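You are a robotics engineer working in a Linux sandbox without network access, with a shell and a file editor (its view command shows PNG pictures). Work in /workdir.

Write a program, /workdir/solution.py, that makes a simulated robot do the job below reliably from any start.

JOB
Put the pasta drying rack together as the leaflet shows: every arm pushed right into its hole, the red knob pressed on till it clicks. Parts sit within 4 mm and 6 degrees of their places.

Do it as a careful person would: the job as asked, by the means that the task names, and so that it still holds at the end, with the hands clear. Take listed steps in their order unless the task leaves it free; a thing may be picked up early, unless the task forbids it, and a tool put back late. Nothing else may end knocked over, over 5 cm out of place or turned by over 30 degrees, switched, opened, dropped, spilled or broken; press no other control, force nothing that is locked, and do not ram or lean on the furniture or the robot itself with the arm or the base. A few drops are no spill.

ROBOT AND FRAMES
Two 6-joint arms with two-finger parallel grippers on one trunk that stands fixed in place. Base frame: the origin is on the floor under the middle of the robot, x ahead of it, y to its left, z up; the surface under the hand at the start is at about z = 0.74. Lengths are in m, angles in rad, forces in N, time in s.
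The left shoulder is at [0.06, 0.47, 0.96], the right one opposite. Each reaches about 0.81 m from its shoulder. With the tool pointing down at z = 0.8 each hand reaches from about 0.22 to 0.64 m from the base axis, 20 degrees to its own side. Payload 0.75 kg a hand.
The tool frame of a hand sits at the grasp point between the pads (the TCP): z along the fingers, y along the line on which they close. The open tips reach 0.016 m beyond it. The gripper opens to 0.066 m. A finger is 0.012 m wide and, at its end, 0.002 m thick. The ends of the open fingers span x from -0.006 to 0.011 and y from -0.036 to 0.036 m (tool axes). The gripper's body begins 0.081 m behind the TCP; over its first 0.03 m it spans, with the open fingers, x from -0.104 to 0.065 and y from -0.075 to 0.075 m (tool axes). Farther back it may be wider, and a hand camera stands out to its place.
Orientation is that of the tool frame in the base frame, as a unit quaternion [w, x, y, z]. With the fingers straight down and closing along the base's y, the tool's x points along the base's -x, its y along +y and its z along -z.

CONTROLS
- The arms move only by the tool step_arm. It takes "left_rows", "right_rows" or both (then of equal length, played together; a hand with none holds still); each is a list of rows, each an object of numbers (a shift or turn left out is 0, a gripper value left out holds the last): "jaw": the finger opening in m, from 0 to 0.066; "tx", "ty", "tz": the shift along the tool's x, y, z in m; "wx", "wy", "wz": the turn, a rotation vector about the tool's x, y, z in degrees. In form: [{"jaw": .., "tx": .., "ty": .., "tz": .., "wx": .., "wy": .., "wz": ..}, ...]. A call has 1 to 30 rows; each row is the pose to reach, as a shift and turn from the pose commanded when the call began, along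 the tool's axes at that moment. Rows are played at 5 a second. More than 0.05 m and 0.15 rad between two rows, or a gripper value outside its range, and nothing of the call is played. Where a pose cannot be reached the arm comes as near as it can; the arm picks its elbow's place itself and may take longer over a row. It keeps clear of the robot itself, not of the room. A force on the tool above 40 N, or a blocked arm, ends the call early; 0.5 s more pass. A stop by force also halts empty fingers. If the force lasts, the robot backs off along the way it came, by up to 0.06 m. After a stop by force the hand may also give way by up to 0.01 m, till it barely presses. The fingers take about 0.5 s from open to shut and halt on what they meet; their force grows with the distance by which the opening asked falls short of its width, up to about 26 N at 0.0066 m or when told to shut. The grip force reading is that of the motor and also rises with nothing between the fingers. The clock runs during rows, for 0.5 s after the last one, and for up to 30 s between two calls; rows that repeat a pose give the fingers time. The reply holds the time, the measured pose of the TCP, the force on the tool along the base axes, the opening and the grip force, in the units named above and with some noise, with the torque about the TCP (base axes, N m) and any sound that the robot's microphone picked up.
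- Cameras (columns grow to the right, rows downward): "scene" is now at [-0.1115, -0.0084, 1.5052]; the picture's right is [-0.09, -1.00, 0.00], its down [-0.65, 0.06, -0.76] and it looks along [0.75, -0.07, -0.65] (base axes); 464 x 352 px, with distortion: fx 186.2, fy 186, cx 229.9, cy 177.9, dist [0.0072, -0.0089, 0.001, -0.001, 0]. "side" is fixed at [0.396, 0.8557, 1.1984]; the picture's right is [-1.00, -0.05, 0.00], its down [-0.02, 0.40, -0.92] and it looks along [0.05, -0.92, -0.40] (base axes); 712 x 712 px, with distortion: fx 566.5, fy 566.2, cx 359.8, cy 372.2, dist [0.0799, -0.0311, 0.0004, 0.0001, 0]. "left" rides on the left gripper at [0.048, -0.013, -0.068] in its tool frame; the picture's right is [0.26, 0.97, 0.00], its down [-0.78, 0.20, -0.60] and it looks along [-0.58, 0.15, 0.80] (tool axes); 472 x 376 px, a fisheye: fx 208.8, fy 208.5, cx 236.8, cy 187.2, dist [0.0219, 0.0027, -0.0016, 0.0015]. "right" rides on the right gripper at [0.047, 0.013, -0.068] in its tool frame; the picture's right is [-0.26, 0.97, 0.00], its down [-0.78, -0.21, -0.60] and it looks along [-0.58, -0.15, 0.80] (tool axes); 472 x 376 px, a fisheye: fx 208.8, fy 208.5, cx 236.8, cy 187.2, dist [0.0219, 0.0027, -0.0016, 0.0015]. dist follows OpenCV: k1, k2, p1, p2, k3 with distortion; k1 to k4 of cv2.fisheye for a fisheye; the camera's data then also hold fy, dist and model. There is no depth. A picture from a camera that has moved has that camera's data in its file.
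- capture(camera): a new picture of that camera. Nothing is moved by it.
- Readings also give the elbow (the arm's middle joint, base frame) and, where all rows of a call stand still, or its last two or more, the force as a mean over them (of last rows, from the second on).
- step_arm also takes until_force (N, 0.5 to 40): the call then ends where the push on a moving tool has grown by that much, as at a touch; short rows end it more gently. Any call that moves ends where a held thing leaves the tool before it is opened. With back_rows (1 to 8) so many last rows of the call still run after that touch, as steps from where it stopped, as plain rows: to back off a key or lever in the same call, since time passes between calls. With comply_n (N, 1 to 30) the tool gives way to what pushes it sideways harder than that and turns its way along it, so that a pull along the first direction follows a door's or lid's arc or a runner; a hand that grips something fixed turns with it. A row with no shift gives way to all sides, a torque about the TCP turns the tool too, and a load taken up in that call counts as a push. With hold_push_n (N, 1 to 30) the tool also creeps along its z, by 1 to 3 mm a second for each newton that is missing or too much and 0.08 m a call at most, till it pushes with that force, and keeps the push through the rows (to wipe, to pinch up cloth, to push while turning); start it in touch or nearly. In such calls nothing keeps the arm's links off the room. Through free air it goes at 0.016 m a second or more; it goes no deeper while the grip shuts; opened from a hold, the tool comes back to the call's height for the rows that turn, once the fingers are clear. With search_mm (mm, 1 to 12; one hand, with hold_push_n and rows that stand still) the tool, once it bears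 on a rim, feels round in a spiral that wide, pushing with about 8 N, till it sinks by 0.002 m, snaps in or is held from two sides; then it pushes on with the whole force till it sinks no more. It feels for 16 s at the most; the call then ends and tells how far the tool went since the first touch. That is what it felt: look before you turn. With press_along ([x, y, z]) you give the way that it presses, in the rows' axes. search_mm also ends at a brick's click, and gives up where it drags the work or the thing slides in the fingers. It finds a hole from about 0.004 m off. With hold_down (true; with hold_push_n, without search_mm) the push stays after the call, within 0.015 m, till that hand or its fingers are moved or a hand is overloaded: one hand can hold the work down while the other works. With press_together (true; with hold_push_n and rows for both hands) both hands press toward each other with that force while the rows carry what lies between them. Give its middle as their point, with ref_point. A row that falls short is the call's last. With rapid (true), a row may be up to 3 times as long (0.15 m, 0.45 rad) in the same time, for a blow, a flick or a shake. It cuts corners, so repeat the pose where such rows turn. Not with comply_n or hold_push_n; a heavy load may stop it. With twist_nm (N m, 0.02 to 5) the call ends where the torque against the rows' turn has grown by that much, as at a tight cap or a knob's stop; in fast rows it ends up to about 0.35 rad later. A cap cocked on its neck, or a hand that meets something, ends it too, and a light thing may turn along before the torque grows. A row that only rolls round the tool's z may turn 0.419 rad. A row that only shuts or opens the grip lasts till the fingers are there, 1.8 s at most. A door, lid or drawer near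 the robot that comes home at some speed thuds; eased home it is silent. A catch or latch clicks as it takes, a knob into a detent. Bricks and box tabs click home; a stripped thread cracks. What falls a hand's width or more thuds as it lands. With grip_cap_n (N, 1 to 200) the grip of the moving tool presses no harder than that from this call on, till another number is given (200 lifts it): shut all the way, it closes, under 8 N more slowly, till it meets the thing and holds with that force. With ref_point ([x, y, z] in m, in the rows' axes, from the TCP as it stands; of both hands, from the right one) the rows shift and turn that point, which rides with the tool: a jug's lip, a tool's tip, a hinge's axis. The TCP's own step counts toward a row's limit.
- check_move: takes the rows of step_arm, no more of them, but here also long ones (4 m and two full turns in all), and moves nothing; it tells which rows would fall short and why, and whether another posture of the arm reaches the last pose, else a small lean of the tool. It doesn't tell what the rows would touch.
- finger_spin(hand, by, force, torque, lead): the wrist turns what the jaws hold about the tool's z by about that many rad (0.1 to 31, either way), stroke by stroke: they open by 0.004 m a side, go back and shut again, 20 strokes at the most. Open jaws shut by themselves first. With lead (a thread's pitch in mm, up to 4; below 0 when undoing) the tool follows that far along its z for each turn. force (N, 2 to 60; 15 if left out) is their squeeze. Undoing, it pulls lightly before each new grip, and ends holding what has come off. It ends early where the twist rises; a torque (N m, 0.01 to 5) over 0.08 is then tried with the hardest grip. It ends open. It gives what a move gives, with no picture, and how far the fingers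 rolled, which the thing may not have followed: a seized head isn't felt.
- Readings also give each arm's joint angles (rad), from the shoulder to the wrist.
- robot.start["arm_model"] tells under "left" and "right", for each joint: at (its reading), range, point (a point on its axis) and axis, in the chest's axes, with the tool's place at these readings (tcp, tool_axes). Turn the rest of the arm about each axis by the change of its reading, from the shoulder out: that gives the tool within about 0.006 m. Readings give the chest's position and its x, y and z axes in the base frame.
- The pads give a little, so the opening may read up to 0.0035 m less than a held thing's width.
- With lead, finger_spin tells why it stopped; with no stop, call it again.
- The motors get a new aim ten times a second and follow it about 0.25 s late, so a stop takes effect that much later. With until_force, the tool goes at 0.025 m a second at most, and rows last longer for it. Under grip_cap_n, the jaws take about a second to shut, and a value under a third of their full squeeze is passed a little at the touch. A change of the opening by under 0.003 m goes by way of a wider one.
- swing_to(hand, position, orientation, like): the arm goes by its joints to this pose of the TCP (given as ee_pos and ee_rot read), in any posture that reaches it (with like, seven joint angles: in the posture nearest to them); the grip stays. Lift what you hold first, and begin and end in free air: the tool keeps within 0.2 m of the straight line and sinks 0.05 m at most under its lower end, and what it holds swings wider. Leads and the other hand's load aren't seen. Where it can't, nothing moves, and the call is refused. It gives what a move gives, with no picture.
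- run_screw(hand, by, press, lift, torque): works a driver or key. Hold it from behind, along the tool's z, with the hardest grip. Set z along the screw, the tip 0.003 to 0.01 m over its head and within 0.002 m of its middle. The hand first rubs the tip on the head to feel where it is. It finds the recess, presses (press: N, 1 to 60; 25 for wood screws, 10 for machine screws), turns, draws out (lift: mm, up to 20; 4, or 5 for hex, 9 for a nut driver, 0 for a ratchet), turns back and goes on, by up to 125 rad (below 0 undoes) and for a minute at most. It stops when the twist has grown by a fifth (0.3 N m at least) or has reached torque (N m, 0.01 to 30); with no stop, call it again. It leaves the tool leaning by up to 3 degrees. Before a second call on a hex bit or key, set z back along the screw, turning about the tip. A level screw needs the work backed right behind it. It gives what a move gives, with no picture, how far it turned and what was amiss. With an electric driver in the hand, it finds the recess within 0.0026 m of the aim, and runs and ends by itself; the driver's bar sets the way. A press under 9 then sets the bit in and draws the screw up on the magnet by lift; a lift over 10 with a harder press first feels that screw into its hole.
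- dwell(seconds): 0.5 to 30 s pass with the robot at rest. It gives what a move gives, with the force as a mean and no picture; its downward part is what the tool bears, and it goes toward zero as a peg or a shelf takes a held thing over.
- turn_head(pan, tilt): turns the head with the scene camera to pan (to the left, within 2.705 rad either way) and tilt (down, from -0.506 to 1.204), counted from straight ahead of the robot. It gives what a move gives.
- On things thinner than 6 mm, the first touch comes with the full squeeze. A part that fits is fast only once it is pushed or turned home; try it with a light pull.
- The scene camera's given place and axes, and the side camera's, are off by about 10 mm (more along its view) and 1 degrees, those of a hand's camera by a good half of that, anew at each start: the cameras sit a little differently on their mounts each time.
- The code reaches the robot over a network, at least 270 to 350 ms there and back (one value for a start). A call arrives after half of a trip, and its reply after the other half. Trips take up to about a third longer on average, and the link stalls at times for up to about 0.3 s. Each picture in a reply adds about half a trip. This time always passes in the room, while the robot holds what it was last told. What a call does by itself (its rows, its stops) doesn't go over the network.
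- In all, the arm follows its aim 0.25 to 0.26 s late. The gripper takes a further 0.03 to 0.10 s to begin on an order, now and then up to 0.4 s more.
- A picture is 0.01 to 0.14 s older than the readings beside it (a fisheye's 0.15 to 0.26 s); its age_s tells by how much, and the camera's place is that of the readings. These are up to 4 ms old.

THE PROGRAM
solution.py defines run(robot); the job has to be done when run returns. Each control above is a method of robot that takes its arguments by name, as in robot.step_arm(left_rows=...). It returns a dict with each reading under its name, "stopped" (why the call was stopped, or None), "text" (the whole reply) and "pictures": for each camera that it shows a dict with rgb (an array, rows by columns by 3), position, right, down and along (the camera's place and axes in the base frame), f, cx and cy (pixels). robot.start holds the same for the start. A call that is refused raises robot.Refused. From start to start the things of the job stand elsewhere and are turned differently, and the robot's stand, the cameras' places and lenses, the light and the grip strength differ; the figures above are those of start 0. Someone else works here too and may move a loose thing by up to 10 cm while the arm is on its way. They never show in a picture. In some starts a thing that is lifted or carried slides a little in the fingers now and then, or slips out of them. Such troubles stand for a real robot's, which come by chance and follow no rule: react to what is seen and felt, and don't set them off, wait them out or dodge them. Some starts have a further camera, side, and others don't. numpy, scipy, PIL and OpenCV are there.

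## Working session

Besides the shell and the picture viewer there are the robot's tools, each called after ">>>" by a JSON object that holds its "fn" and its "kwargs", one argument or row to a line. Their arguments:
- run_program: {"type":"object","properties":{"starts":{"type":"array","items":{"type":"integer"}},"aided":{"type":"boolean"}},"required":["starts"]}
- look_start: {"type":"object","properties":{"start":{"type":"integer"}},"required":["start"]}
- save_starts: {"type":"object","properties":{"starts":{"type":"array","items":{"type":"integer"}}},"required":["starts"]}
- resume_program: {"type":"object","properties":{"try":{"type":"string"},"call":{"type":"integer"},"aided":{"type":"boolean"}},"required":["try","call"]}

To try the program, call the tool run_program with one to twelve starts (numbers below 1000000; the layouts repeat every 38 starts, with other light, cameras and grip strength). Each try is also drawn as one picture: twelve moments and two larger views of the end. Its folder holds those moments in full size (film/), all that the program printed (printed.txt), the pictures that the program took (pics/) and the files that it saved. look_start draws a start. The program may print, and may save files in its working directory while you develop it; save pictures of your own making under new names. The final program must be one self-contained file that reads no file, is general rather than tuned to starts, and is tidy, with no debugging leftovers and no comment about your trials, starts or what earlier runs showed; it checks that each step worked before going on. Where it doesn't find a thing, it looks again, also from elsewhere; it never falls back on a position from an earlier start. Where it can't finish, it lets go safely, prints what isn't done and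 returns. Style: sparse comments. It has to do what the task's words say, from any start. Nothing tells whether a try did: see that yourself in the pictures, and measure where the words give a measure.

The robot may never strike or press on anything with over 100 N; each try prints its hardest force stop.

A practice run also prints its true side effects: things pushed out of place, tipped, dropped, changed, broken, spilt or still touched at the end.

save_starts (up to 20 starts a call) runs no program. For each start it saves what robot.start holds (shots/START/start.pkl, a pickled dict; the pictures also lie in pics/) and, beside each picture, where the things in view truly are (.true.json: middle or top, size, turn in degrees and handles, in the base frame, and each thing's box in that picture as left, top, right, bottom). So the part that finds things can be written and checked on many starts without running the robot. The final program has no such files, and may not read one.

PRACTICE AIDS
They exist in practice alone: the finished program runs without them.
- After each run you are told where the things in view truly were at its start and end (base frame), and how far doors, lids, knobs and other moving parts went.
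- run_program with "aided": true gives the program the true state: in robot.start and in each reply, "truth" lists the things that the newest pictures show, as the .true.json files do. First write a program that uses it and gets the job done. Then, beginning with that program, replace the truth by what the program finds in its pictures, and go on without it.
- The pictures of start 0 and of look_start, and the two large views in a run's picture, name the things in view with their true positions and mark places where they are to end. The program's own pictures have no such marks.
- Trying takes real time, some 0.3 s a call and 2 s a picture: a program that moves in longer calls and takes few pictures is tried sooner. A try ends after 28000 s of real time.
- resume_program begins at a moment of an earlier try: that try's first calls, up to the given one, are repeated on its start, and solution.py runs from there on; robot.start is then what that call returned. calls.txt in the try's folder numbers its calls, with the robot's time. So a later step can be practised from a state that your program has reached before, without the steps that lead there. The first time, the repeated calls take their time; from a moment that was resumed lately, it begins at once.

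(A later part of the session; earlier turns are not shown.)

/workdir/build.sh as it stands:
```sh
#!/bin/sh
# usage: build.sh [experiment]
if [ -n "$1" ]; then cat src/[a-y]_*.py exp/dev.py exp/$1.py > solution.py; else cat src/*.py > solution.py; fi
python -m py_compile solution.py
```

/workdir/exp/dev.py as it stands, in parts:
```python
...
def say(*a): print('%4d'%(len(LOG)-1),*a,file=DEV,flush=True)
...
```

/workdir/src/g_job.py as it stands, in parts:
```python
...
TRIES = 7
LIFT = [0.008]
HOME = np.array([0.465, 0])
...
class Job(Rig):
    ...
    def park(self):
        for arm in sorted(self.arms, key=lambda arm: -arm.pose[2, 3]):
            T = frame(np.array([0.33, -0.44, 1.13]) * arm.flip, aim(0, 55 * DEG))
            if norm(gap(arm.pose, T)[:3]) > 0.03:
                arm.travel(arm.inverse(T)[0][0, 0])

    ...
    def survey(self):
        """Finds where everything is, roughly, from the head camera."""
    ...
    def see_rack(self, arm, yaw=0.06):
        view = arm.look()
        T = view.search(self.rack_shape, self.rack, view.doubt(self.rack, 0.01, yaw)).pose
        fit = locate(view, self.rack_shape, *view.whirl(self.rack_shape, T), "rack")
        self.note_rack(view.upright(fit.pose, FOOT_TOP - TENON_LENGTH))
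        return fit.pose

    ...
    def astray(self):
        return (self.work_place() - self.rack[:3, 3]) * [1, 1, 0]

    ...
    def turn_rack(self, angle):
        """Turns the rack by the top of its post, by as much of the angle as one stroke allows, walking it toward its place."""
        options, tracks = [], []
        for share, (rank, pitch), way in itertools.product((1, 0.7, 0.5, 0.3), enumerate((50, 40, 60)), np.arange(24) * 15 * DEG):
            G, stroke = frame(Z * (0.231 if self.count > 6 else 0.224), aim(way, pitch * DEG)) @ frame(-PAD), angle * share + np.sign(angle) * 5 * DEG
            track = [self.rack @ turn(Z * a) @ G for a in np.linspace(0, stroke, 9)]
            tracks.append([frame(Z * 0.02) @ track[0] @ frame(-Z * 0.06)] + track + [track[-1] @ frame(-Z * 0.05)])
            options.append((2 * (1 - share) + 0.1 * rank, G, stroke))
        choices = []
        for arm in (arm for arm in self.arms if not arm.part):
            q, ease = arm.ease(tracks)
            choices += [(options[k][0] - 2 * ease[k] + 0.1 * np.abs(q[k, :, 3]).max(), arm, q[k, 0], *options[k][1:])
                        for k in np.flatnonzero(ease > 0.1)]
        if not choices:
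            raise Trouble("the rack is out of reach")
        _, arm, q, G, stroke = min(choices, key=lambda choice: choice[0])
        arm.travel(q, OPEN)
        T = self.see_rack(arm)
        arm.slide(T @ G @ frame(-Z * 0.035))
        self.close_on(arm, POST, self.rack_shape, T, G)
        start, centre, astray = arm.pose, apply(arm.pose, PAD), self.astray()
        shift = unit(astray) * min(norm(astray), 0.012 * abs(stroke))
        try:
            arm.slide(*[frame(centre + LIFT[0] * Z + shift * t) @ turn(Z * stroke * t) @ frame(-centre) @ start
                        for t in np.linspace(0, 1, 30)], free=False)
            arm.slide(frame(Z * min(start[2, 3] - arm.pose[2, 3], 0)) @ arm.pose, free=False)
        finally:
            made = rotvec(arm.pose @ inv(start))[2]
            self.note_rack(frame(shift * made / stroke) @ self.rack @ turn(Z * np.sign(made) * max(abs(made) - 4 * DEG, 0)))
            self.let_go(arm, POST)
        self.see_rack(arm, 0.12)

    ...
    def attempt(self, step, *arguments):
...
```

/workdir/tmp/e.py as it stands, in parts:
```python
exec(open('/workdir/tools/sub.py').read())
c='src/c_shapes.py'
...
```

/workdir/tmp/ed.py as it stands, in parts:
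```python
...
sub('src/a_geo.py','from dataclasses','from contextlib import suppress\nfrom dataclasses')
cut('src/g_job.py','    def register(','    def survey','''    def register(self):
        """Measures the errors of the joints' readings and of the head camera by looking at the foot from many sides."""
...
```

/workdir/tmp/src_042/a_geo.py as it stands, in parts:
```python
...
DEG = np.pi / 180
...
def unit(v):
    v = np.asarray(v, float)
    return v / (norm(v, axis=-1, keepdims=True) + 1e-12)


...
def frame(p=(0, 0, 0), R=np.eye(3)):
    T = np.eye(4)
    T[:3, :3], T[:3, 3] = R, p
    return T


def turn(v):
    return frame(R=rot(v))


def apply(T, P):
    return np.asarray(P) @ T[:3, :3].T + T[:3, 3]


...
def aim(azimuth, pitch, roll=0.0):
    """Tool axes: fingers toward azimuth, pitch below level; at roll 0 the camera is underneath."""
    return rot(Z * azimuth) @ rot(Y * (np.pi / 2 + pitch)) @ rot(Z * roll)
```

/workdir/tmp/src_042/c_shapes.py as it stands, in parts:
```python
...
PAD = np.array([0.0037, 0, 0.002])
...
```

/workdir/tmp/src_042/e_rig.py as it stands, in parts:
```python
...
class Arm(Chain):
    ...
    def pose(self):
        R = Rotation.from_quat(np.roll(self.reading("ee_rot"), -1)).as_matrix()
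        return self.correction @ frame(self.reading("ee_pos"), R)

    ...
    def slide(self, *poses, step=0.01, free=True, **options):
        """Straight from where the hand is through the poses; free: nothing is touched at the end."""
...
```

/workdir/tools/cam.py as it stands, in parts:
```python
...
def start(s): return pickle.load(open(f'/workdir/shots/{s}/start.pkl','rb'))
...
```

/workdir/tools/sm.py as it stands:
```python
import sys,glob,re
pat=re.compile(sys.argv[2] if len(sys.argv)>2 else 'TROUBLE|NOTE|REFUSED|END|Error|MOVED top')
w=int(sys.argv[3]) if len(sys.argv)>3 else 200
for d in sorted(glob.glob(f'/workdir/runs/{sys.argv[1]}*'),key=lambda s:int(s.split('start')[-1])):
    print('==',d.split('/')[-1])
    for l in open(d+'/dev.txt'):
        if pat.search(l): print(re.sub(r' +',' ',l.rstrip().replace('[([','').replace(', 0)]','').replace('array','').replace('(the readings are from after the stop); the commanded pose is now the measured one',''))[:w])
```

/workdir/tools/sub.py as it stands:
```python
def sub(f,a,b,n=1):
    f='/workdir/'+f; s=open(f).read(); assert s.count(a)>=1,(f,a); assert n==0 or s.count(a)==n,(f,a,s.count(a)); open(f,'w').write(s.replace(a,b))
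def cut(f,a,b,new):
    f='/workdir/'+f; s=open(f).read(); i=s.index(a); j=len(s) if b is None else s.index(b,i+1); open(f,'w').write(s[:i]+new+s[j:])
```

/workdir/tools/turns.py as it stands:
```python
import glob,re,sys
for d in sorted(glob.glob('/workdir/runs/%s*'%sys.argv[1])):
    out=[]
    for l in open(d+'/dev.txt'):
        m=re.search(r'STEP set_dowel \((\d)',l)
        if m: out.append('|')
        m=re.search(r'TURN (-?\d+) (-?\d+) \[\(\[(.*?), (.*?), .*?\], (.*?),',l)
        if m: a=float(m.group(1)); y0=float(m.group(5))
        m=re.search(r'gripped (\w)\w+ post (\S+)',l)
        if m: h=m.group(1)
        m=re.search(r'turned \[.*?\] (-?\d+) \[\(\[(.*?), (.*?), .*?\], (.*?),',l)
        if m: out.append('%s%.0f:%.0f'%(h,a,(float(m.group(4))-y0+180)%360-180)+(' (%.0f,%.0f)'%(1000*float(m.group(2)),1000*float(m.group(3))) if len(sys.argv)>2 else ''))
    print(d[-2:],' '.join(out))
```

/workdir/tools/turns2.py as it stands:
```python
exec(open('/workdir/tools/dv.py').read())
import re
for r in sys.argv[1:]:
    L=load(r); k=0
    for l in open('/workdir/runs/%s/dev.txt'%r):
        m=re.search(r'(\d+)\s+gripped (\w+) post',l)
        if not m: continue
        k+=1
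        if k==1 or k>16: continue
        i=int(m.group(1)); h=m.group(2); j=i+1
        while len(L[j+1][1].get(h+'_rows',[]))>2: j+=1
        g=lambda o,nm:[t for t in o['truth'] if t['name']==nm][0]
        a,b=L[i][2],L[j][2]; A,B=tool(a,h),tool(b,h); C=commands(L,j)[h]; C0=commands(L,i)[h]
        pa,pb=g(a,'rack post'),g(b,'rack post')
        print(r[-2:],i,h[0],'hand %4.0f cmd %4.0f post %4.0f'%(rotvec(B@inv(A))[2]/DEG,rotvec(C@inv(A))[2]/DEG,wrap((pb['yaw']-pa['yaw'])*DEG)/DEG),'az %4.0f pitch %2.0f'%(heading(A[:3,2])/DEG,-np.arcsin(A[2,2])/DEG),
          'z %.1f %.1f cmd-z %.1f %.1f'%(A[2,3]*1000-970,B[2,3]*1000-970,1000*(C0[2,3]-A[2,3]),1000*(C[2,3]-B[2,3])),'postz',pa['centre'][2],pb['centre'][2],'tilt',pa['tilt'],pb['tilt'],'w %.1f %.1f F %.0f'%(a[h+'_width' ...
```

>>> {"fn": "run_program", "kwargs": {
  "starts": [61,39,42,57],
  "aided": true
}}

```text
start 61: the program ran to its end; ended at 566 s after 335 calls; force stops 3, the hardest at 40 N; side effects: none; picture: runs/043_start61/film.png
truly, at the start (base frame, m): rack foot middle [0.415, -0.066, 0.753], turned 38.0 degrees; rack post middle [0.656, -0.019, 0.862], turned -149.0 degrees; drying arm middle [0.312, 0.21, 0.77], turned -85.0 degrees; drying arm middle [0.372, -0.378, 0.77], turned -85.0 degrees; drying arm middle [0.359, 0.215, 0.77], turned -85.0 degrees; drying arm middle [0.42, -0.374, 0.77], turned -85.0 degrees; drying arm middle [0.407, 0.219, 0.77], turned -85.0 degrees; drying arm middle [0.467, -0.37, 0.77], turned -85.0 degrees; drying arm middle [0.455, 0.224, 0.77], turned -85.0 degrees; drying arm middle [0.515, -0.366, 0.77], turned -85.0 degrees; top knob middle [0.59, -0.293, 0.773], turned -101.0 degrees; drying board middle [0.437, 0.222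, 0.756], turned -85.0 degrees; drying board middle [0.495, -0.367, 0.754], turned -85.0 degrees
truly, at the end (base frame, m): rack foot middle [0.45, -0.004, 0.753], turned 58.0 degrees; rack post middle [0.45, -0.004, 0.867], turned -122.0 degrees; drying arm middle [0.312, 0.21, 0.77], turned -85.0 degrees; drying arm middle [0.372, -0.378, 0.77], turned -85.0 degrees; drying arm middle [0.359, 0.215, 0.77], turned -85.0 degrees; drying arm middle [0.42, -0.374, 0.77], turned -85.0 degrees; drying arm middle [0.407, 0.219, 0.77], turned -85.0 degrees; drying arm middle [0.467, -0.37, 0.77], turned -85.0 degrees; drying arm middle [0.455, 0.224, 0.77], turned -85.0 degrees; drying arm middle [0.515, -0.366, 0.77], turned -85.0 degrees; top knob middle [0.59, -0.293, 0.773], turned -101.0 degrees; drying board middle [0.495, -0.367, 0.754], turned -85.0 degrees

start 39: the program ran to its end; ended at 540 s after 314 calls; force stops 0; side effects: none; picture: runs/043_start39/film.png
truly, at the start (base frame, m): rack foot middle [0.599, -0.067, 0.753], turned 26.0 degrees; rack post middle [0.58, 0.3, 0.874], turned -107.0 degrees; drying arm middle [0.333, 0.178, 0.77], turned -71.0 degrees; drying arm middle [0.351, -0.37, 0.77], turned -90.0 degrees; drying arm middle [0.379, 0.194, 0.77], turned -71.0 degrees; drying arm middle [0.399, -0.37, 0.77], turned -90.0 degrees; drying arm middle [0.424, 0.209, 0.77], turned -71.0 degrees; drying arm middle [0.447, -0.37, 0.77], turned -90.0 degrees; drying arm middle [0.469, 0.225, 0.77], turned -71.0 degrees; drying arm middle [0.495, -0.37, 0.77], turned -90.0 degrees; top knob middle [0.65, -0.32, 0.761], turned 125.0 degrees; drying board middle [0.452, 0.219, 0.756], turned -71.0 degrees;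 drying board middle [0.475, -0.37, 0.754], turned -90.0 degrees
truly, at the end (base frame, m): rack foot middle [0.461, -0.011, 0.753], turned 21.0 degrees; rack post middle [0.461, -0.011, 0.867], turned 110.0 degrees; drying arm middle [0.333, 0.178, 0.77], turned -71.0 degrees; drying arm middle [0.351, -0.37, 0.77], turned -90.0 degrees; drying arm middle [0.379, 0.194, 0.77], turned -71.0 degrees; drying arm middle [0.399, -0.37, 0.77], turned -90.0 degrees; drying arm middle [0.424, 0.209, 0.77], turned -71.0 degrees; drying arm middle [0.447, -0.37, 0.77], turned -90.0 degrees; drying arm middle [0.469, 0.225, 0.77], turned -71.0 degrees; drying arm middle [0.495, -0.37, 0.77], turned -90.0 degrees; top knob middle [0.65, -0.32, 0.761], turned 125.0 degrees; drying board middle [0.475, -0.37, 0.754], turned -90.0 degrees

start 42: the program ran to its end; ended at 514 s after 292 calls; force stops 0; side effects: none; picture: runs/043_start42/film.png
truly, at the start (base frame, m): rack foot middle [0.451, 0.028, 0.753], turned -68.0 degrees; rack post middle [0.609, 0.153, 0.862], turned 158.0 degrees; drying arm middle [0.411, 0.304, 0.77], turned -88.0 degrees; drying arm middle [0.414, -0.197, 0.77], turned -113.0 degrees; drying arm middle [0.459, 0.306, 0.77], turned -88.0 degrees; drying arm middle [0.458, -0.216, 0.77], turned -113.0 degrees; drying arm middle [0.507, 0.307, 0.77], turned -88.0 degrees; drying arm middle [0.502, -0.236, 0.77], turned -113.0 degrees; drying arm middle [0.555, 0.308, 0.77], turned -88.0 degrees; drying arm middle [0.546, -0.255, 0.77], turned -113.0 degrees; top knob middle [0.626, -0.32, 0.773], turned 14.0 degrees; drying board middle [0.528, -0.247, 0.754], turned -113.0 degrees; drying board middle [0.537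, 0.308, 0.756], turned -88.0 degrees
truly, at the end (base frame, m): rack foot middle [0.467, 0.028, 0.753], turned -173.0 degrees; rack post middle [0.467, 0.028, 0.867], turned 6.0 degrees; drying arm middle [0.411, 0.304, 0.77], turned -88.0 degrees; drying arm middle [0.414, -0.197, 0.77], turned -113.0 degrees; drying arm middle [0.459, 0.306, 0.77], turned -88.0 degrees; drying arm middle [0.458, -0.216, 0.77], turned -113.0 degrees; drying arm middle [0.507, 0.307, 0.77], turned -88.0 degrees; drying arm middle [0.502, -0.236, 0.77], turned -113.0 degrees; drying arm middle [0.555, 0.308, 0.77], turned -88.0 degrees; drying arm middle [0.546, -0.255, 0.77], turned -113.0 degrees; top knob middle [0.626, -0.32, 0.773], turned 14.0 degrees

start 57: the program ran to its end; ended at 527 s after 306 calls; force stops 0; side effects: none; picture: runs/043_start57/film.png
truly, at the start (base frame, m): rack foot middle [0.369, 0.049, 0.753], turned -135.0 degrees; rack post middle [0.612, 0.345, 0.862], turned -55.0 degrees; drying arm middle [0.292, 0.307, 0.77], turned -90.0 degrees; drying arm middle [0.299, -0.244, 0.77], turned -92.0 degrees; drying arm middle [0.34, 0.307, 0.77], turned -90.0 degrees; drying arm middle [0.347, -0.246, 0.77], turned -92.0 degrees; drying arm middle [0.388, 0.307, 0.77], turned -90.0 degrees; drying arm middle [0.395, -0.247, 0.77], turned -92.0 degrees; drying arm middle [0.436, 0.306, 0.77], turned -90.0 degrees; drying arm middle [0.443, -0.249, 0.77], turned -92.0 degrees; top knob middle [0.6, -0.281, 0.761], turned 13.0 degrees; drying board middle [0.419, 0.307, 0.756], turned -90.0 degrees; drying board middle [0.423, -0.249, 0.754], turned -92.0 degrees
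truly, at the end (base frame, m): rack foot middle [0.469, -0.008, 0.753], turned -150.0 degrees; rack post middle [0.469, -0.008, 0.867], turned -150.0 degrees; drying arm middle [0.292, 0.307, 0.77], turned -90.0 degrees; drying arm middle [0.299, -0.244, 0.77], turned -92.0 degrees; drying arm middle [0.34, 0.307, 0.77], turned -90.0 degrees; drying arm middle [0.347, -0.246, 0.77], turned -92.0 degrees; drying arm middle [0.388, 0.307, 0.77], turned -90.0 degrees; drying arm middle [0.395, -0.247, 0.77], turned -92.0 degrees; drying arm middle [0.436, 0.306, 0.77], turned -90.0 degrees; drying arm middle [0.443, -0.249, 0.77], turned -92.0 degrees; top knob middle [0.6, -0.281, 0.761], turned 13.0 degrees; drying board middle [0.419, 0.307, 0.756], turned -90.0 degrees; drying board middle [0.423, -0.249, 0.754], turned -92.0 degrees
```

```bash
cd /workdir; python tools/turns.py 043; python tools/turns2.py 043_start61 043_start39 043_start42 043_start57; python tools/sm.py 043
```

```text
39 r90:18 r90:29 r-90:-35 r-90:-28 r90:60 r-90:-72 r90:40 r90:92 r-90:-18 r-90:-93
42 l90:20 l90:91 l-90:-82 l-90:-82 l90:87 l-90:-92 l90:85 l90:49 l-90:-90 l-90:-93
57 l90:80 r90:92 l-90:-92 r-90:-82 l90:91 r-90:-90 r90:92 r90:73 r-90:-89 l-90:-91
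61 r90:12 r90:50 r-90:-28 r-90:-41 r90:36 r-90:-60 r90:44 r90:64 r-90:-22 r-90:-32
61 132 r hand   99 cmd   98 post   12 az    3 pitch 54 z -3.6 12.9 cmd-z 24.7 8.0 postz 0.868 0.868 tilt 0 2 w 38.9 30.3 F 21 Fz -0 -0
61 153 r hand   97 cmd   98 post   51 az   -1 pitch 54 z -4.1 15.2 cmd-z 9.3 11.3 postz 0.868 0.872 tilt 1 2 w 37.7 34.0 F 21 Fz -1 -5
61 173 r hand  -98 cmd  -98 post  -28 az  101 pitch 47 z 9.3 -4.4 cmd-z 10.5 8.8 postz 0.868 0.868 tilt 0 2 w 38.9 32.9 F 21 Fz 1 1
61 194 r hand  -98 cmd  -98 post  -41 az  103 pitch 47 z 10.8 2.6 cmd-z 10.4 11.3 postz 0.868 0.873 tilt 1 4 w 38.9 32.6 F 21 Fz 3 -4
61 217 r hand   97 cmd   98 post   36 az   -6 pitch 54 z -4.3 10.9 cmd-z 24.1 10.9 postz 0.868 0.868 tilt 0 2 w 39.2 33.3 F 21 Fz -0 1
61 237 r hand  -97 cmd  -98 post  -61 az   98 pitch 47 z 8.8 -3.6 cmd-z 10.3 12.0 postz 0.868 0.868 tilt 1 2 w 38.9 34.0 F 22 Fz 0 -5
61 259 r hand   98 cmd   98 post   44 az    1 pitch 54 z -7.9 6.6 cmd-z 7.0 8.4 postz 0.867 0.868 tilt 0 1 w 39.6 34.4 F 21 Fz -0 0
61 283 r hand   97 cmd   99 post   65 az   -1 pitch 54 z -3.2 17.1 cmd-z 12.8 12.1 postz 0.869 0.874 tilt 0 2 w 38.1 35.5 F 21 Fz 0 -6
61 303 r hand  -98 cmd  -98 post  -22 az  101 pitch 47 z 11.2 -1.8 cmd-z 9.3 7.6 postz 0.868 0.868 tilt 1 3 w 38.5 31.8 F 21 Fz 1 -0
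61 324 r hand  -97 cmd  -97 post  -33 az   94 pitch 48 z 9.7 1.4 cmd-z 9.3 11.2 postz 0.868 0.872 tilt 1 2 w 38.9 33.7 F 20 Fz 2 -5
39 110 r hand   98 cmd   98 post   18 az   -4 pitch 38 z 7.0 -2.8 cmd-z 9.9 8.4 postz 0.868 0.868 tilt 0 2 w 38.9 31.7 F 21 Fz -0 -1
39 131 r hand   96 cmd   97 post   29 az   -2 pitch 48 z 6.3 1.4 cmd-z 9.5 12.4 postz 0.868 0.871 tilt 0 3 w 38.3 30.7 F 21 Fz -0 -5
39 151 r hand  -97 cmd  -97 post  -35 az   91 pitch 52 z -4.3 6.2 cmd-z 10.6 8.6 postz 0.868 0.868 tilt 0 2 w 38.9 33.3 F 21 Fz -0 -2
39 172 r hand  -96 cmd  -97 post  -28 az  102 pitch 52 z -3.6 10.3 cmd-z 9.2 11.6 postz 0.868 0.872 tilt 1 3 w 39.6 32.7 F 21 Fz -0 -4
39 196 r hand   96 cmd   97 post   61 az   -6 pitch 47 z 6.3 -3.4 cmd-z 13.2 12.6 postz 0.868 0.868 tilt 0 0 w 38.9 35.3 F 21 Fz -0 -1
39 216 r hand  -96 cmd  -97 post  -73 az   89 pitch 53 z -4.5 5.2 cmd-z 10.5 12.6 postz 0.868 0.868 tilt 0 1 w 38.9 38.0 F 21 Fz -1 -6
39 238 r hand   96 cmd   97 post   41 az   -2 pitch 48 z 5.8 -3.3 cmd-z 10.9 10.0 postz 0.868 0.868 tilt 1 2 w 38.3 33.3 F 21 Fz 5 0
39 260 r hand   95 cmd   96 post   93 az    8 pitch 49 z 4.4 2.9 cmd-z 23.9 10.7 postz 0.868 0.874 tilt 0 1 w 39.3 39.3 F 21 Fz -1 -4
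39 283 r hand  -97 cmd  -97 post  -18 az  103 pitch 53 z -2.7 7.4 cmd-z 22.2 5.3 postz 0.868 0.868 tilt 0 3 w 38.9 31.4 F 21 Fz 0 -0
39 303 r hand  -96 cmd  -97 post  -93 az  101 pitch 53 z -5.9 8.5 cmd-z 10.9 10.7 postz 0.868 0.873 tilt 0 1 w 39.3 39.3 F 21 Fz 0 -2
42 91 l hand   96 cmd   97 post   21 az -100 pitch 52 z 1.3 6.7 cmd-z 25.1 8.2 postz 0.868 0.868 tilt 0 1 w 38.6 31.7 F 27 Fz -0 0
42 112 l hand   96 cmd   97 post   92 az  -95 pitch 51 z -0.9 11.6 cmd-z 22.6 10.5 postz 0.868 0.875 tilt 1 0 w 38.0 38.0 F 26 Fz -0 -3
42 135 l hand  -96 cmd  -97 post  -83 az    1 pitch 49 z 2.6 -0.7 cmd-z 10.6 9.1 postz 0.868 0.869 tilt 0 0 w 38.3 38.0 F 27 Fz 1 0
42 156 l hand  -95 cmd  -97 post  -84 az    9 pitch 49 z -0.7 1.7 cmd-z 8.8 9.9 postz 0.868 0.875 tilt 0 0 w 39.6 38.9 F 27 Fz -0 -2
42 176 l hand   95 cmd   97 post   88 az  -93 pitch 51 z -1.8 7.6 cmd-z 10.7 9.3 postz 0.868 0.872 tilt 1 0 w 38.9 38.9 F 27 Fz 4 -2
42 197 l hand  -95 cmd  -97 post  -93 az   -1 pitch 50 z 2.8 3.2 cmd-z 10.3 9.8 postz 0.868 0.872 tilt 0 0 w 38.9 38.9 F 27 Fz 0 -2
42 220 l hand   95 cmd   97 post   85 az  -97 pitch 52 z -0.2 6.1 cmd-z 10.2 9.0 postz 0.868 0.869 tilt 0 0 w 38.9 38.9 F 27 Fz 3 -2
42 241 l hand   95 cmd   97 post   52 az -103 pitch 51 z -2.2 7.9 cmd-z 9.7 10.9 postz 0.868 0.873 tilt 0 1 w 38.6 34.0 F 27 Fz 1 -2
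42 262 l hand  -95 cmd  -97 post  -90 az   -5 pitch 50 z 2.2 -1.3 cmd-z 10.4 8.4 postz 0.868 0.868 tilt 1 0 w 38.6 38.0 F 27 Fz 0 -0
42 282 l hand  -95 cmd  -97 post  -93 az   -5 pitch 49 z 1.5 4.1 cmd-z 10.9 10.7 postz 0.868 0.874 tilt 0 1 w 38.9 38.9 F 27 Fz 2 -4
57 103 l hand   90 cmd   91 post   80 az  -88 pitch 45 z 15.7 2.8 cmd-z 10.0 8.0 postz 0.868 0.868 tilt 1 0 w 38.7 38.7 F 33 Fz 0 -1
57 124 r hand   95 cmd   96 post   93 az    7 pitch 50 z 2.2 10.5 cmd-z 11.0 10.3 postz 0.868 0.875 tilt 0 1 w 38.7 38.7 F 34 Fz -1 -3
57 148 l hand  -91 cmd  -92 post  -92 az  -12 pitch 41 z 5.4 19.4 cmd-z 28.8 9.5 postz 0.868 0.868 tilt 0 1 w 37.5 37.5 F 33 Fz -0 -0
57 168 r hand  -95 cmd  -96 post  -81 az   97 pitch 39 z 4.1 9.2 cmd-z 10.6 11.0 postz 0.868 0.874 tilt 0 0 w 37.8 36.3 F 33 Fz 1 -1
57 190 l hand   90 cmd   92 post   92 az  -89 pitch 45 z 15.3 5.4 cmd-z 10.5 10.1 postz 0.868 0.87 tilt 0 0 w 39.1 39.1 F 33 Fz 0 -4
57 211 r hand  -94 cmd  -95 post  -90 az   91 pitch 49 z 4.1 5.7 cmd-z 10.1 10.3 postz 0.868 0.87 tilt 0 1 w 37.5 37.5 F 33 Fz 3 -3
57 233 r hand   94 cmd   95 post   93 az    1 pitch 50 z 3.7 5.3 cmd-z 20.4 8.8 postz 0.868 0.868 tilt 1 0 w 37.8 37.8 F 32 Fz 0 0
57 254 r hand   94 cmd   95 post   74 az    3 pitch 50 z 3.9 11.4 cmd-z 11.1 12.2 postz 0.868 0.874 tilt 0 1 w 38.7 35.7 F 33 Fz 1 -4
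57 274 r hand  -94 cmd  -95 post  -90 az   92 pitch 49 z 3.8 3.1 cmd-z 10.8 8.8 postz 0.868 0.868 tilt 0 0 w 38.7 38.7 F 33 Fz -1 -0
57 296 l hand  -92 cmd  -93 post  -92 az   -6 pitch 51 z 2.9 23.0 cmd-z 10.9 11.3 postz 0.868 0.875 tilt 0 1 w 38.7 38.7 F 33 Fz 1 -4
== 043_start39
 314 END real=884 {'step_arm': 571, 'swing_to': 183, 'turn_head': 0, 'capture': 102}
== 043_start42
 292 END real=848 {'step_arm': 548, 'swing_to': 165, 'turn_head': 0, 'capture': 105}
== 043_start57
 306 END real=877 {'step_arm': 560, 'swing_to': 185, 'turn_head': 1, 'capture': 103}
== 043_start61
 71 NOTE swing_to ['stopped (left hand): the force on the tool passed its limit at 40 N ']
 72 TROUBLE Trouble('the left arm was stopped on its way: stopped (left hand): the force on the tool passed its limit at 40 N ') [('set_post', 1485), ('bring', 1419), ('travel', 870)]
 73 NOTE step_arm ['stopped in row 4 (left hand): the force on the tool passed its limit at 40 N ']
 77 NOTE swing_to ['stopped (left hand): the force on the tool passed its limit at 40 N ']
 78 TROUBLE Trouble('the left arm was stopped on its way: stopped (left hand): the force on the tool passed its limit at 40 N ') [('set_post', 1483), ('g', 1712), ('survey', 1244), ('park', 1200), ('t
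 335 END real=938 {'step_arm': 585, 'swing_to': 223, 'turn_head': 1, 'capture': 101}
```

```bash
cd /workdir; cat > tmp/p.py <<'EOF'
exec(open('/workdir/tools/sub.py').read())
f='src/g_job.py'
sub(f,"""            arm.slide(*[frame(centre + LIFT[0] * Z + shift * t) @ turn(Z * stroke * t) @ frame(-centre) @ start
                        for t in np.linspace(0, 1, 30)], free=False)
            arm.slide(frame(Z * min(start[2, 3] - arm.pose[2, 3], 0)) @ arm.pose, free=False)
""","""            pre, rise, n = LIFT[:3]
            P = lambda t, h: frame(centre + h * Z + shift * t) @ turn(Z * stroke * t) @ frame(-centre) @ start
            way = []
            for k in range(n):
                way += [P((k + t) / n, pre + rise * t) for t in np.linspace(0, 1, 30 // n)]
                back = (k + 1) / n - 3 * DEG / abs(stroke)
                way += [P(back, pre + rise), P(back, (pre + rise) / 2), P(back, 0), P(back, 0)]
            arm.slide(*way, free=False)
""")
sub(f,"aim(way, pitch * DEG)) @ frame(-PAD), angle","aim(way, pitch * DEG)) @ frame(-PAD), angle")
sub(f,"""        T = self.see_rack(arm)
        arm.slide(T @ G @ frame(-Z * 0.035))
""","""        T = self.see_rack(arm)
        G = frame(unit(G[:3, 2] * [1, 1, 0]) * LIFT[3]) @ G
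        arm.slide(T @ G @ frame(-Z * 0.035))
""")
sub(f,"start, centre, astray = arm.pose, apply(arm.pose, PAD), self.astray()","start, centre, astray = arm.pose, apply(arm.pose @ inv(G), Z * 0.224), self.astray()")
sub(f,"LIFT = [0.008]","LIFT = [0, 0.012, 1, 0]")
EOF
python tmp/p.py
cat > exp/turn.py <<'EOF'
def main(r):
    j=Job(r); j.attempt(j.prepare); j.attempt(j.register); j.attempt(j.draw_foot); j.attempt(j.set_post)
    j.survey()
    for v in ((0,.012,1,0),(.002,.010,3,0),(0,.012,1,.006),(0,0,1,.006),(.002,.010,2,.006)):
      for a in (90,-90):
        LIFT[:]=v; say('LIFT',v)
        def f(): j.turn_rack(a*DEG); j.park()
        j.attempt(f)
EOF
./build.sh turn
```

```text
(no output)
```

>>> {"fn": "run_program", "kwargs": {
  "starts": [61,39,42,45,53],
  "aided": true
}}

```text
start 61: the program ran to its end; ended at 561 s after 319 calls; force stops 1, the hardest at 40 N; side effects: none; picture: runs/044_start61/film.png
truly, at the start (base frame, m): rack foot middle [0.415, -0.066, 0.753], turned 38.0 degrees; rack post middle [0.656, -0.019, 0.862], turned -149.0 degrees; drying arm middle [0.312, 0.21, 0.77], turned -85.0 degrees; drying arm middle [0.372, -0.378, 0.77], turned -85.0 degrees; drying arm middle [0.359, 0.215, 0.77], turned -85.0 degrees; drying arm middle [0.42, -0.374, 0.77], turned -85.0 degrees; drying arm middle [0.407, 0.219, 0.77], turned -85.0 degrees; drying arm middle [0.467, -0.37, 0.77], turned -85.0 degrees; drying arm middle [0.455, 0.224, 0.77], turned -85.0 degrees; drying arm middle [0.515, -0.366, 0.77], turned -85.0 degrees; top knob middle [0.59, -0.293, 0.773], turned -101.0 degrees; drying board middle [0.437, 0.222, 0.756], turned -85.0 degrees; drying board middle [0.495, -0.367, 0.754],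 turned -85.0 degrees
truly, at the end (base frame, m): rack foot middle [0.447, 0.013, 0.753], turned -59.0 degrees; rack post middle [0.447, 0.013, 0.867], turned 121.0 degrees; drying arm middle [0.312, 0.21, 0.77], turned -85.0 degrees; drying arm middle [0.372, -0.378, 0.77], turned -85.0 degrees; drying arm middle [0.359, 0.215, 0.77], turned -85.0 degrees; drying arm middle [0.42, -0.374, 0.77], turned -85.0 degrees; drying arm middle [0.407, 0.219, 0.77], turned -85.0 degrees; drying arm middle [0.467, -0.37, 0.77], turned -85.0 degrees; drying arm middle [0.455, 0.224, 0.77], turned -85.0 degrees; drying arm middle [0.515, -0.366, 0.77], turned -85.0 degrees; top knob middle [0.59, -0.293, 0.773], turned -101.0 degrees; drying board middle [0.495, -0.367, 0.754], turned -85.0 degrees

start 39: the program ran to its end; ended at 552 s after 311 calls; force stops 0; side effects: none; picture: runs/044_start39/film.png
truly, at the start (base frame, m): rack foot middle [0.599, -0.067, 0.753], turned 26.0 degrees; rack post middle [0.58, 0.3, 0.874], turned -107.0 degrees; drying arm middle [0.333, 0.178, 0.77], turned -71.0 degrees; drying arm middle [0.351, -0.37, 0.77], turned -90.0 degrees; drying arm middle [0.379, 0.194, 0.77], turned -71.0 degrees; drying arm middle [0.399, -0.37, 0.77], turned -90.0 degrees; drying arm middle [0.424, 0.209, 0.77], turned -71.0 degrees; drying arm middle [0.447, -0.37, 0.77], turned -90.0 degrees; drying arm middle [0.469, 0.225, 0.77], turned -71.0 degrees; drying arm middle [0.495, -0.37, 0.77], turned -90.0 degrees; top knob middle [0.65, -0.32, 0.761], turned 125.0 degrees; drying board middle [0.452, 0.219, 0.756], turned -71.0 degrees; drying board middle [0.475, -0.37, 0.754], turned -90.0 degrees
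truly, at the end (base frame, m): rack foot middle [0.442, -0.036, 0.753], turned 4.0 degrees; rack post middle [0.442, -0.036, 0.867], turned 94.0 degrees; drying arm middle [0.333, 0.178, 0.77], turned -71.0 degrees; drying arm middle [0.351, -0.37, 0.77], turned -90.0 degrees; drying arm middle [0.379, 0.194, 0.77], turned -71.0 degrees; drying arm middle [0.399, -0.37, 0.77], turned -90.0 degrees; drying arm middle [0.424, 0.209, 0.77], turned -71.0 degrees; drying arm middle [0.447, -0.37, 0.77], turned -90.0 degrees; drying arm middle [0.469, 0.225, 0.77], turned -71.0 degrees; drying arm middle [0.495, -0.37, 0.77], turned -90.0 degrees; top knob middle [0.65, -0.32, 0.761], turned 125.0 degrees; drying board middle [0.475, -0.37, 0.754], turned -90.0 degrees

start 42: the program ran to its end; ended at 529 s after 294 calls; force stops 0; side effects: none; picture: runs/044_start42/film.png
truly, at the start (base frame, m): rack foot middle [0.451, 0.028, 0.753], turned -68.0 degrees; rack post middle [0.609, 0.153, 0.862], turned 158.0 degrees; drying arm middle [0.411, 0.304, 0.77], turned -88.0 degrees; drying arm middle [0.414, -0.197, 0.77], turned -113.0 degrees; drying arm middle [0.459, 0.306, 0.77], turned -88.0 degrees; drying arm middle [0.458, -0.216, 0.77], turned -113.0 degrees; drying arm middle [0.507, 0.307, 0.77], turned -88.0 degrees; drying arm middle [0.502, -0.236, 0.77], turned -113.0 degrees; drying arm middle [0.555, 0.308, 0.77], turned -88.0 degrees; drying arm middle [0.546, -0.255, 0.77], turned -113.0 degrees; top knob middle [0.626, -0.32, 0.773], turned 14.0 degrees; drying board middle [0.528, -0.247, 0.754], turned -113.0 degrees; drying board middle [0.537, 0.308, 0.756], turned -88.0 degrees
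truly, at the end (base frame, m): rack foot middle [0.48, 0.045, 0.753], turned -77.0 degrees; rack post middle [0.48, 0.045, 0.867], turned 104.0 degrees; drying arm middle [0.411, 0.304, 0.77], turned -88.0 degrees; drying arm middle [0.414, -0.197, 0.77], turned -113.0 degrees; drying arm middle [0.459, 0.306, 0.77], turned -88.0 degrees; drying arm middle [0.458, -0.216, 0.77], turned -113.0 degrees; drying arm middle [0.507, 0.307, 0.77], turned -88.0 degrees; drying arm middle [0.502, -0.236, 0.77], turned -113.0 degrees; drying arm middle [0.555, 0.308, 0.77], turned -88.0 degrees; drying arm middle [0.546, -0.255, 0.77], turned -113.0 degrees; top knob middle [0.626, -0.32, 0.773], turned 14.0 degrees

start 45: the program ran to its end; ended at 546 s after 314 calls; force stops 0; side effects: none; picture: runs/044_start45/film.png
truly, at the start (base frame, m): rack foot middle [0.442, 0.156, 0.753], turned 104.0 degrees; rack post middle [0.658, 0.297, 0.862], turned 164.0 degrees; drying arm middle [0.341, 0.379, 0.77], turned -90.0 degrees; drying arm middle [0.34, -0.202, 0.77], turned -85.0 degrees; drying arm middle [0.389, 0.379, 0.77], turned -90.0 degrees; drying arm middle [0.387, -0.199, 0.77], turned -85.0 degrees; drying arm middle [0.437, 0.379, 0.77], turned -90.0 degrees; drying arm middle [0.435, -0.195, 0.77], turned -85.0 degrees; drying arm middle [0.485, 0.38, 0.77], turned -90.0 degrees; drying arm middle [0.483, -0.191, 0.77], turned -85.0 degrees; top knob middle [0.611, -0.184, 0.773], turned 107.0 degrees; drying board middle [0.467, 0.38, 0.756], turned -90.0 degrees; drying board middle [0.463, -0.192, 0.754], turned -85.0 degrees
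truly, at the end (base frame, m): rack foot middle [0.453, 0.044, 0.753], turned 89.0 degrees; rack post middle [0.453, 0.044, 0.867], turned 89.0 degrees; drying arm middle [0.341, 0.379, 0.77], turned -90.0 degrees; drying arm middle [0.34, -0.202, 0.77], turned -85.0 degrees; drying arm middle [0.389, 0.379, 0.77], turned -90.0 degrees; drying arm middle [0.387, -0.199, 0.77], turned -85.0 degrees; drying arm middle [0.437, 0.379, 0.77], turned -90.0 degrees; drying arm middle [0.435, -0.195, 0.77], turned -85.0 degrees; drying arm middle [0.485, 0.38, 0.77], turned -90.0 degrees; drying arm middle [0.483, -0.191, 0.77], turned -85.0 degrees; top knob middle [0.611, -0.184, 0.773], turned 107.0 degrees; drying board middle [0.467, 0.38, 0.756], turned -90.0 degrees

start 53: the program ran to its end; ended at 546 s after 305 calls; force stops 0; side effects: none; picture: runs/044_start53/film.png
truly, at the start (base frame, m): rack foot middle [0.479, 0.022, 0.753], turned 157.0 degrees; rack post middle [0.612, 0.259, 0.862], turned 71.0 degrees; drying arm middle [0.282, 0.263, 0.77], turned -89.0 degrees; drying arm middle [0.283, -0.27, 0.77], turned -103.0 degrees; drying arm middle [0.33, 0.264, 0.77], turned -89.0 degrees; drying arm middle [0.33, -0.281, 0.77], turned -103.0 degrees; drying arm middle [0.378, 0.264, 0.77], turned -89.0 degrees; drying arm middle [0.377, -0.291, 0.77], turned -103.0 degrees; drying arm middle [0.426, 0.265, 0.77], turned -89.0 degrees; drying arm middle [0.424, -0.302, 0.77], turned -103.0 degrees; top knob middle [0.52, -0.386, 0.773], turned 158.0 degrees; drying board middle [0.408, 0.265, 0.756], turned -89.0 degrees; drying board middle [0.404, -0.297, 0.754], turned -103.0 degrees
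truly, at the end (base frame, m): rack foot middle [0.443, 0.003, 0.753], turned -118.0 degrees; rack post middle [0.444, 0.003, 0.867], turned 152.0 degrees; drying arm middle [0.282, 0.263, 0.77], turned -89.0 degrees; drying arm middle [0.283, -0.27, 0.77], turned -103.0 degrees; drying arm middle [0.33, 0.264, 0.77], turned -89.0 degrees; drying arm middle [0.33, -0.281, 0.77], turned -103.0 degrees; drying arm middle [0.378, 0.264, 0.77], turned -89.0 degrees; drying arm middle [0.377, -0.291, 0.77], turned -103.0 degrees; drying arm middle [0.426, 0.265, 0.77], turned -89.0 degrees; drying arm middle [0.424, -0.302, 0.77], turned -103.0 degrees; top knob middle [0.52, -0.386, 0.773], turned 158.0 degrees; drying board middle [0.404, -0.297, 0.754], turned -103.0 degrees; drying board middle [0.408, 0.265, 0.756], turned -89.0 degrees
```

```bash
cd /workdir; python tools/turns.py 044; python tools/sm.py 044
```

```text
39 r90:56 r-90:-88 r90:64 r-90:-48 r90:60 r-90:-49 r90:12 r-90:-16 r90:48 r-90:-63
42 l90:80 l-90:-89 l90:91 l-90:-93 l90:68 l-90:-69 l90:44 l-90:-40 l90:70 l-90:-71
45 l90:90 l-90:-92 l90:89 l-90:-92 l90:92 l-90:-87 l90:18 l-90:-12 l90:66 l-90:-86
53 l90:93 l-90:-90 l90:93 l-90:-92 l90:87 r-90:-66 r90:87 r-90:-42 r90:90 r-90:-75
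61 l90:51 l-90:-82 r90:84 l-90:-66 l90:57 r-90:-52 l90:9 l-90:-15 l90:7 l-90:-86
== 044_start39
 311 END real=673 {'step_arm': 433, 'swing_to': 138, 'turn_head': 1, 'capture': 72}
== 044_start42
 294 END real=615 {'step_arm': 397, 'swing_to': 115, 'turn_head': 1, 'capture': 73}
== 044_start45
 314 END real=656 {'step_arm': 431, 'swing_to': 126, 'turn_head': 0, 'capture': 70}
== 044_start53
 305 END real=676 {'step_arm': 433, 'swing_to': 138, 'turn_head': 1, 'capture': 76}
== 044_start61
 69 NOTE swing_to ['stopped (left hand): the force on the tool passed its limit at 40 N ']
 70 TROUBLE Trouble('the left arm was stopped on its way: stopped (left hand): the force on the tool passed its limit at 40 N ') [('set_post', 1485), ('bring', 1419), ('travel', 870)]
 319 END real=683 {'step_arm': 416, 'swing_to': 162, 'turn_head': 1, 'capture': 75}
```

```bash
cd /workdir; cat > exp/turn.py <<'EOF'
def main(r):
    j=Job(r); j.attempt(j.prepare); j.attempt(j.register); j.attempt(j.draw_foot); j.attempt(j.set_post)
    j.survey()
    for v in ((0,.012,1,-.003),(0,.012,1,-.006),(0,0,1,-.004),(.003,.012,2,-.004),(0.003,.012,1,-.004)):
      for a in (90,-90):
        LIFT[:]=v; say('LIFT',v)
        def f(): j.turn_rack(a*DEG); j.park()
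        j.attempt(f)
EOF
./build.sh turn; python tools/turns2.py 044_start39 044_start61 | cut -c1-170
```

```text
39 112 r hand   94 cmd   94 post   56 az   -5 pitch 48 z 5.9 -2.4 cmd-z 24.2 14.9 postz 0.868 0.868 tilt 1 2 w 38.9 34.3 F 21 Fz -0 1
39 133 r hand  -94 cmd  -94 post  -88 az  102 pitch 52 z -2.8 5.8 cmd-z 21.8 15.8 postz 0.868 0.868 tilt 0 2 w 38.9 38.9 F 20 Fz -0 -0
39 154 r hand   94 cmd   94 post   63 az   -6 pitch 47 z 6.0 -3.1 cmd-z 9.4 15.1 postz 0.868 0.868 tilt 0 1 w 38.6 34.0 F 21 Fz 2 1
39 174 r hand  -95 cmd  -95 post  -48 az   92 pitch 52 z -3.5 6.8 cmd-z 9.4 15.0 postz 0.868 0.868 tilt 1 2 w 39.3 34.0 F 21 Fz -0 5
39 196 r hand   94 cmd   94 post   60 az   -5 pitch 47 z 5.2 -4.9 cmd-z 8.7 17.1 postz 0.868 0.868 tilt 0 1 w 36.6 33.3 F 21 Fz 0 1
39 217 r hand  -94 cmd  -94 post  -49 az   89 pitch 53 z -4.3 5.8 cmd-z 23.5 15.5 postz 0.868 0.868 tilt 0 2 w 38.0 33.0 F 20 Fz -0 0
39 240 r hand   94 cmd   93 post   12 az    6 pitch 48 z 8.0 1.0 cmd-z 25.1 15.6 postz 0.868 0.868 tilt 0 3 w 36.6 27.7 F 20 Fz 0 -1
39 260 r hand  -95 cmd  -94 post  -18 az   99 pitch 53 z -4.6 4.7 cmd-z 10.4 16.3 postz 0.868 0.868 tilt 0 2 w 37.0 28.4 F 22 Fz -1 2
39 281 r hand   94 cmd   94 post   48 az    2 pitch 48 z 4.9 -1.0 cmd-z 5.9 12.3 postz 0.868 0.871 tilt 0 3 w 36.3 32.0 F 21 Fz 2 3
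39 301 r hand  -94 cmd  -94 post  -63 az  100 pitch 52 z -4.5 4.2 cmd-z 10.0 15.1 postz 0.868 0.868 tilt 0 1 w 36.3 34.0 F 21 Fz 0 2
61 122 l hand   92 cmd   92 post   51 az -101 pitch 41 z -2.1 6.1 cmd-z 10.3 16.3 postz 0.868 0.868 tilt 1 1 w 38.9 35.5 F 21 Fz 2 -2
61 144 l hand  -91 cmd  -91 post  -82 az   -7 pitch 48 z 5.3 -0.7 cmd-z 10.3 17.6 postz 0.868 0.868 tilt 0 2 w 38.9 38.9 F 21 Fz 1 5
61 165 r hand   96 cmd   96 post   84 az   -1 pitch 54 z -5.7 8.7 cmd-z 10.7 16.8 postz 0.868 0.868 tilt 0 1 w 38.9 38.9 F 21 Fz 1 4
61 186 l hand  -92 cmd  -92 post  -66 az   -4 pitch 48 z 3.1 -2.4 cmd-z 11.3 16.0 postz 0.868 0.868 tilt 0 2 w 38.9 35.5 F 21 Fz 3 -0
61 206 l hand   92 cmd   92 post   57 az  -98 pitch 51 z -2.0 4.6 cmd-z 10.0 16.5 postz 0.868 0.868 tilt 1 2 w 37.7 33.3 F 20 Fz 4 3
61 227 r hand  -95 cmd  -95 post  -50 az   97 pitch 48 z 7.6 -5.6 cmd-z 10.8 17.1 postz 0.868 0.868 tilt 0 1 w 37.4 32.6 F 21 Fz -0 3
61 248 l hand   93 cmd   92 post   10 az  -93 pitch 50 z -0.3 6.9 cmd-z 9.8 15.4 postz 0.868 0.868 tilt 1 3 w 35.9 26.6 F 21 Fz -0 -1
61 268 l hand  -91 cmd  -91 post  -15 az  -12 pitch 49 z 5.0 0.5 cmd-z 10.7 16.6 postz 0.868 0.868 tilt 0 3 w 37.4 28.1 F 21 Fz 1 6
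61 288 l hand   92 cmd   92 post    8 az -100 pitch 51 z -2.5 4.6 cmd-z 6.9 13.3 postz 0.868 0.868 tilt 0 2 w 37.7 26.6 F 20 Fz 2 4
61 309 l hand  -91 cmd  -92 post  -85 az   -5 pitch 48 z 5.1 -1.2 cmd-z 10.3 16.8 postz 0.868 0.868 tilt 0 1 w 36.3 35.5 F 21 Fz 1 3
```

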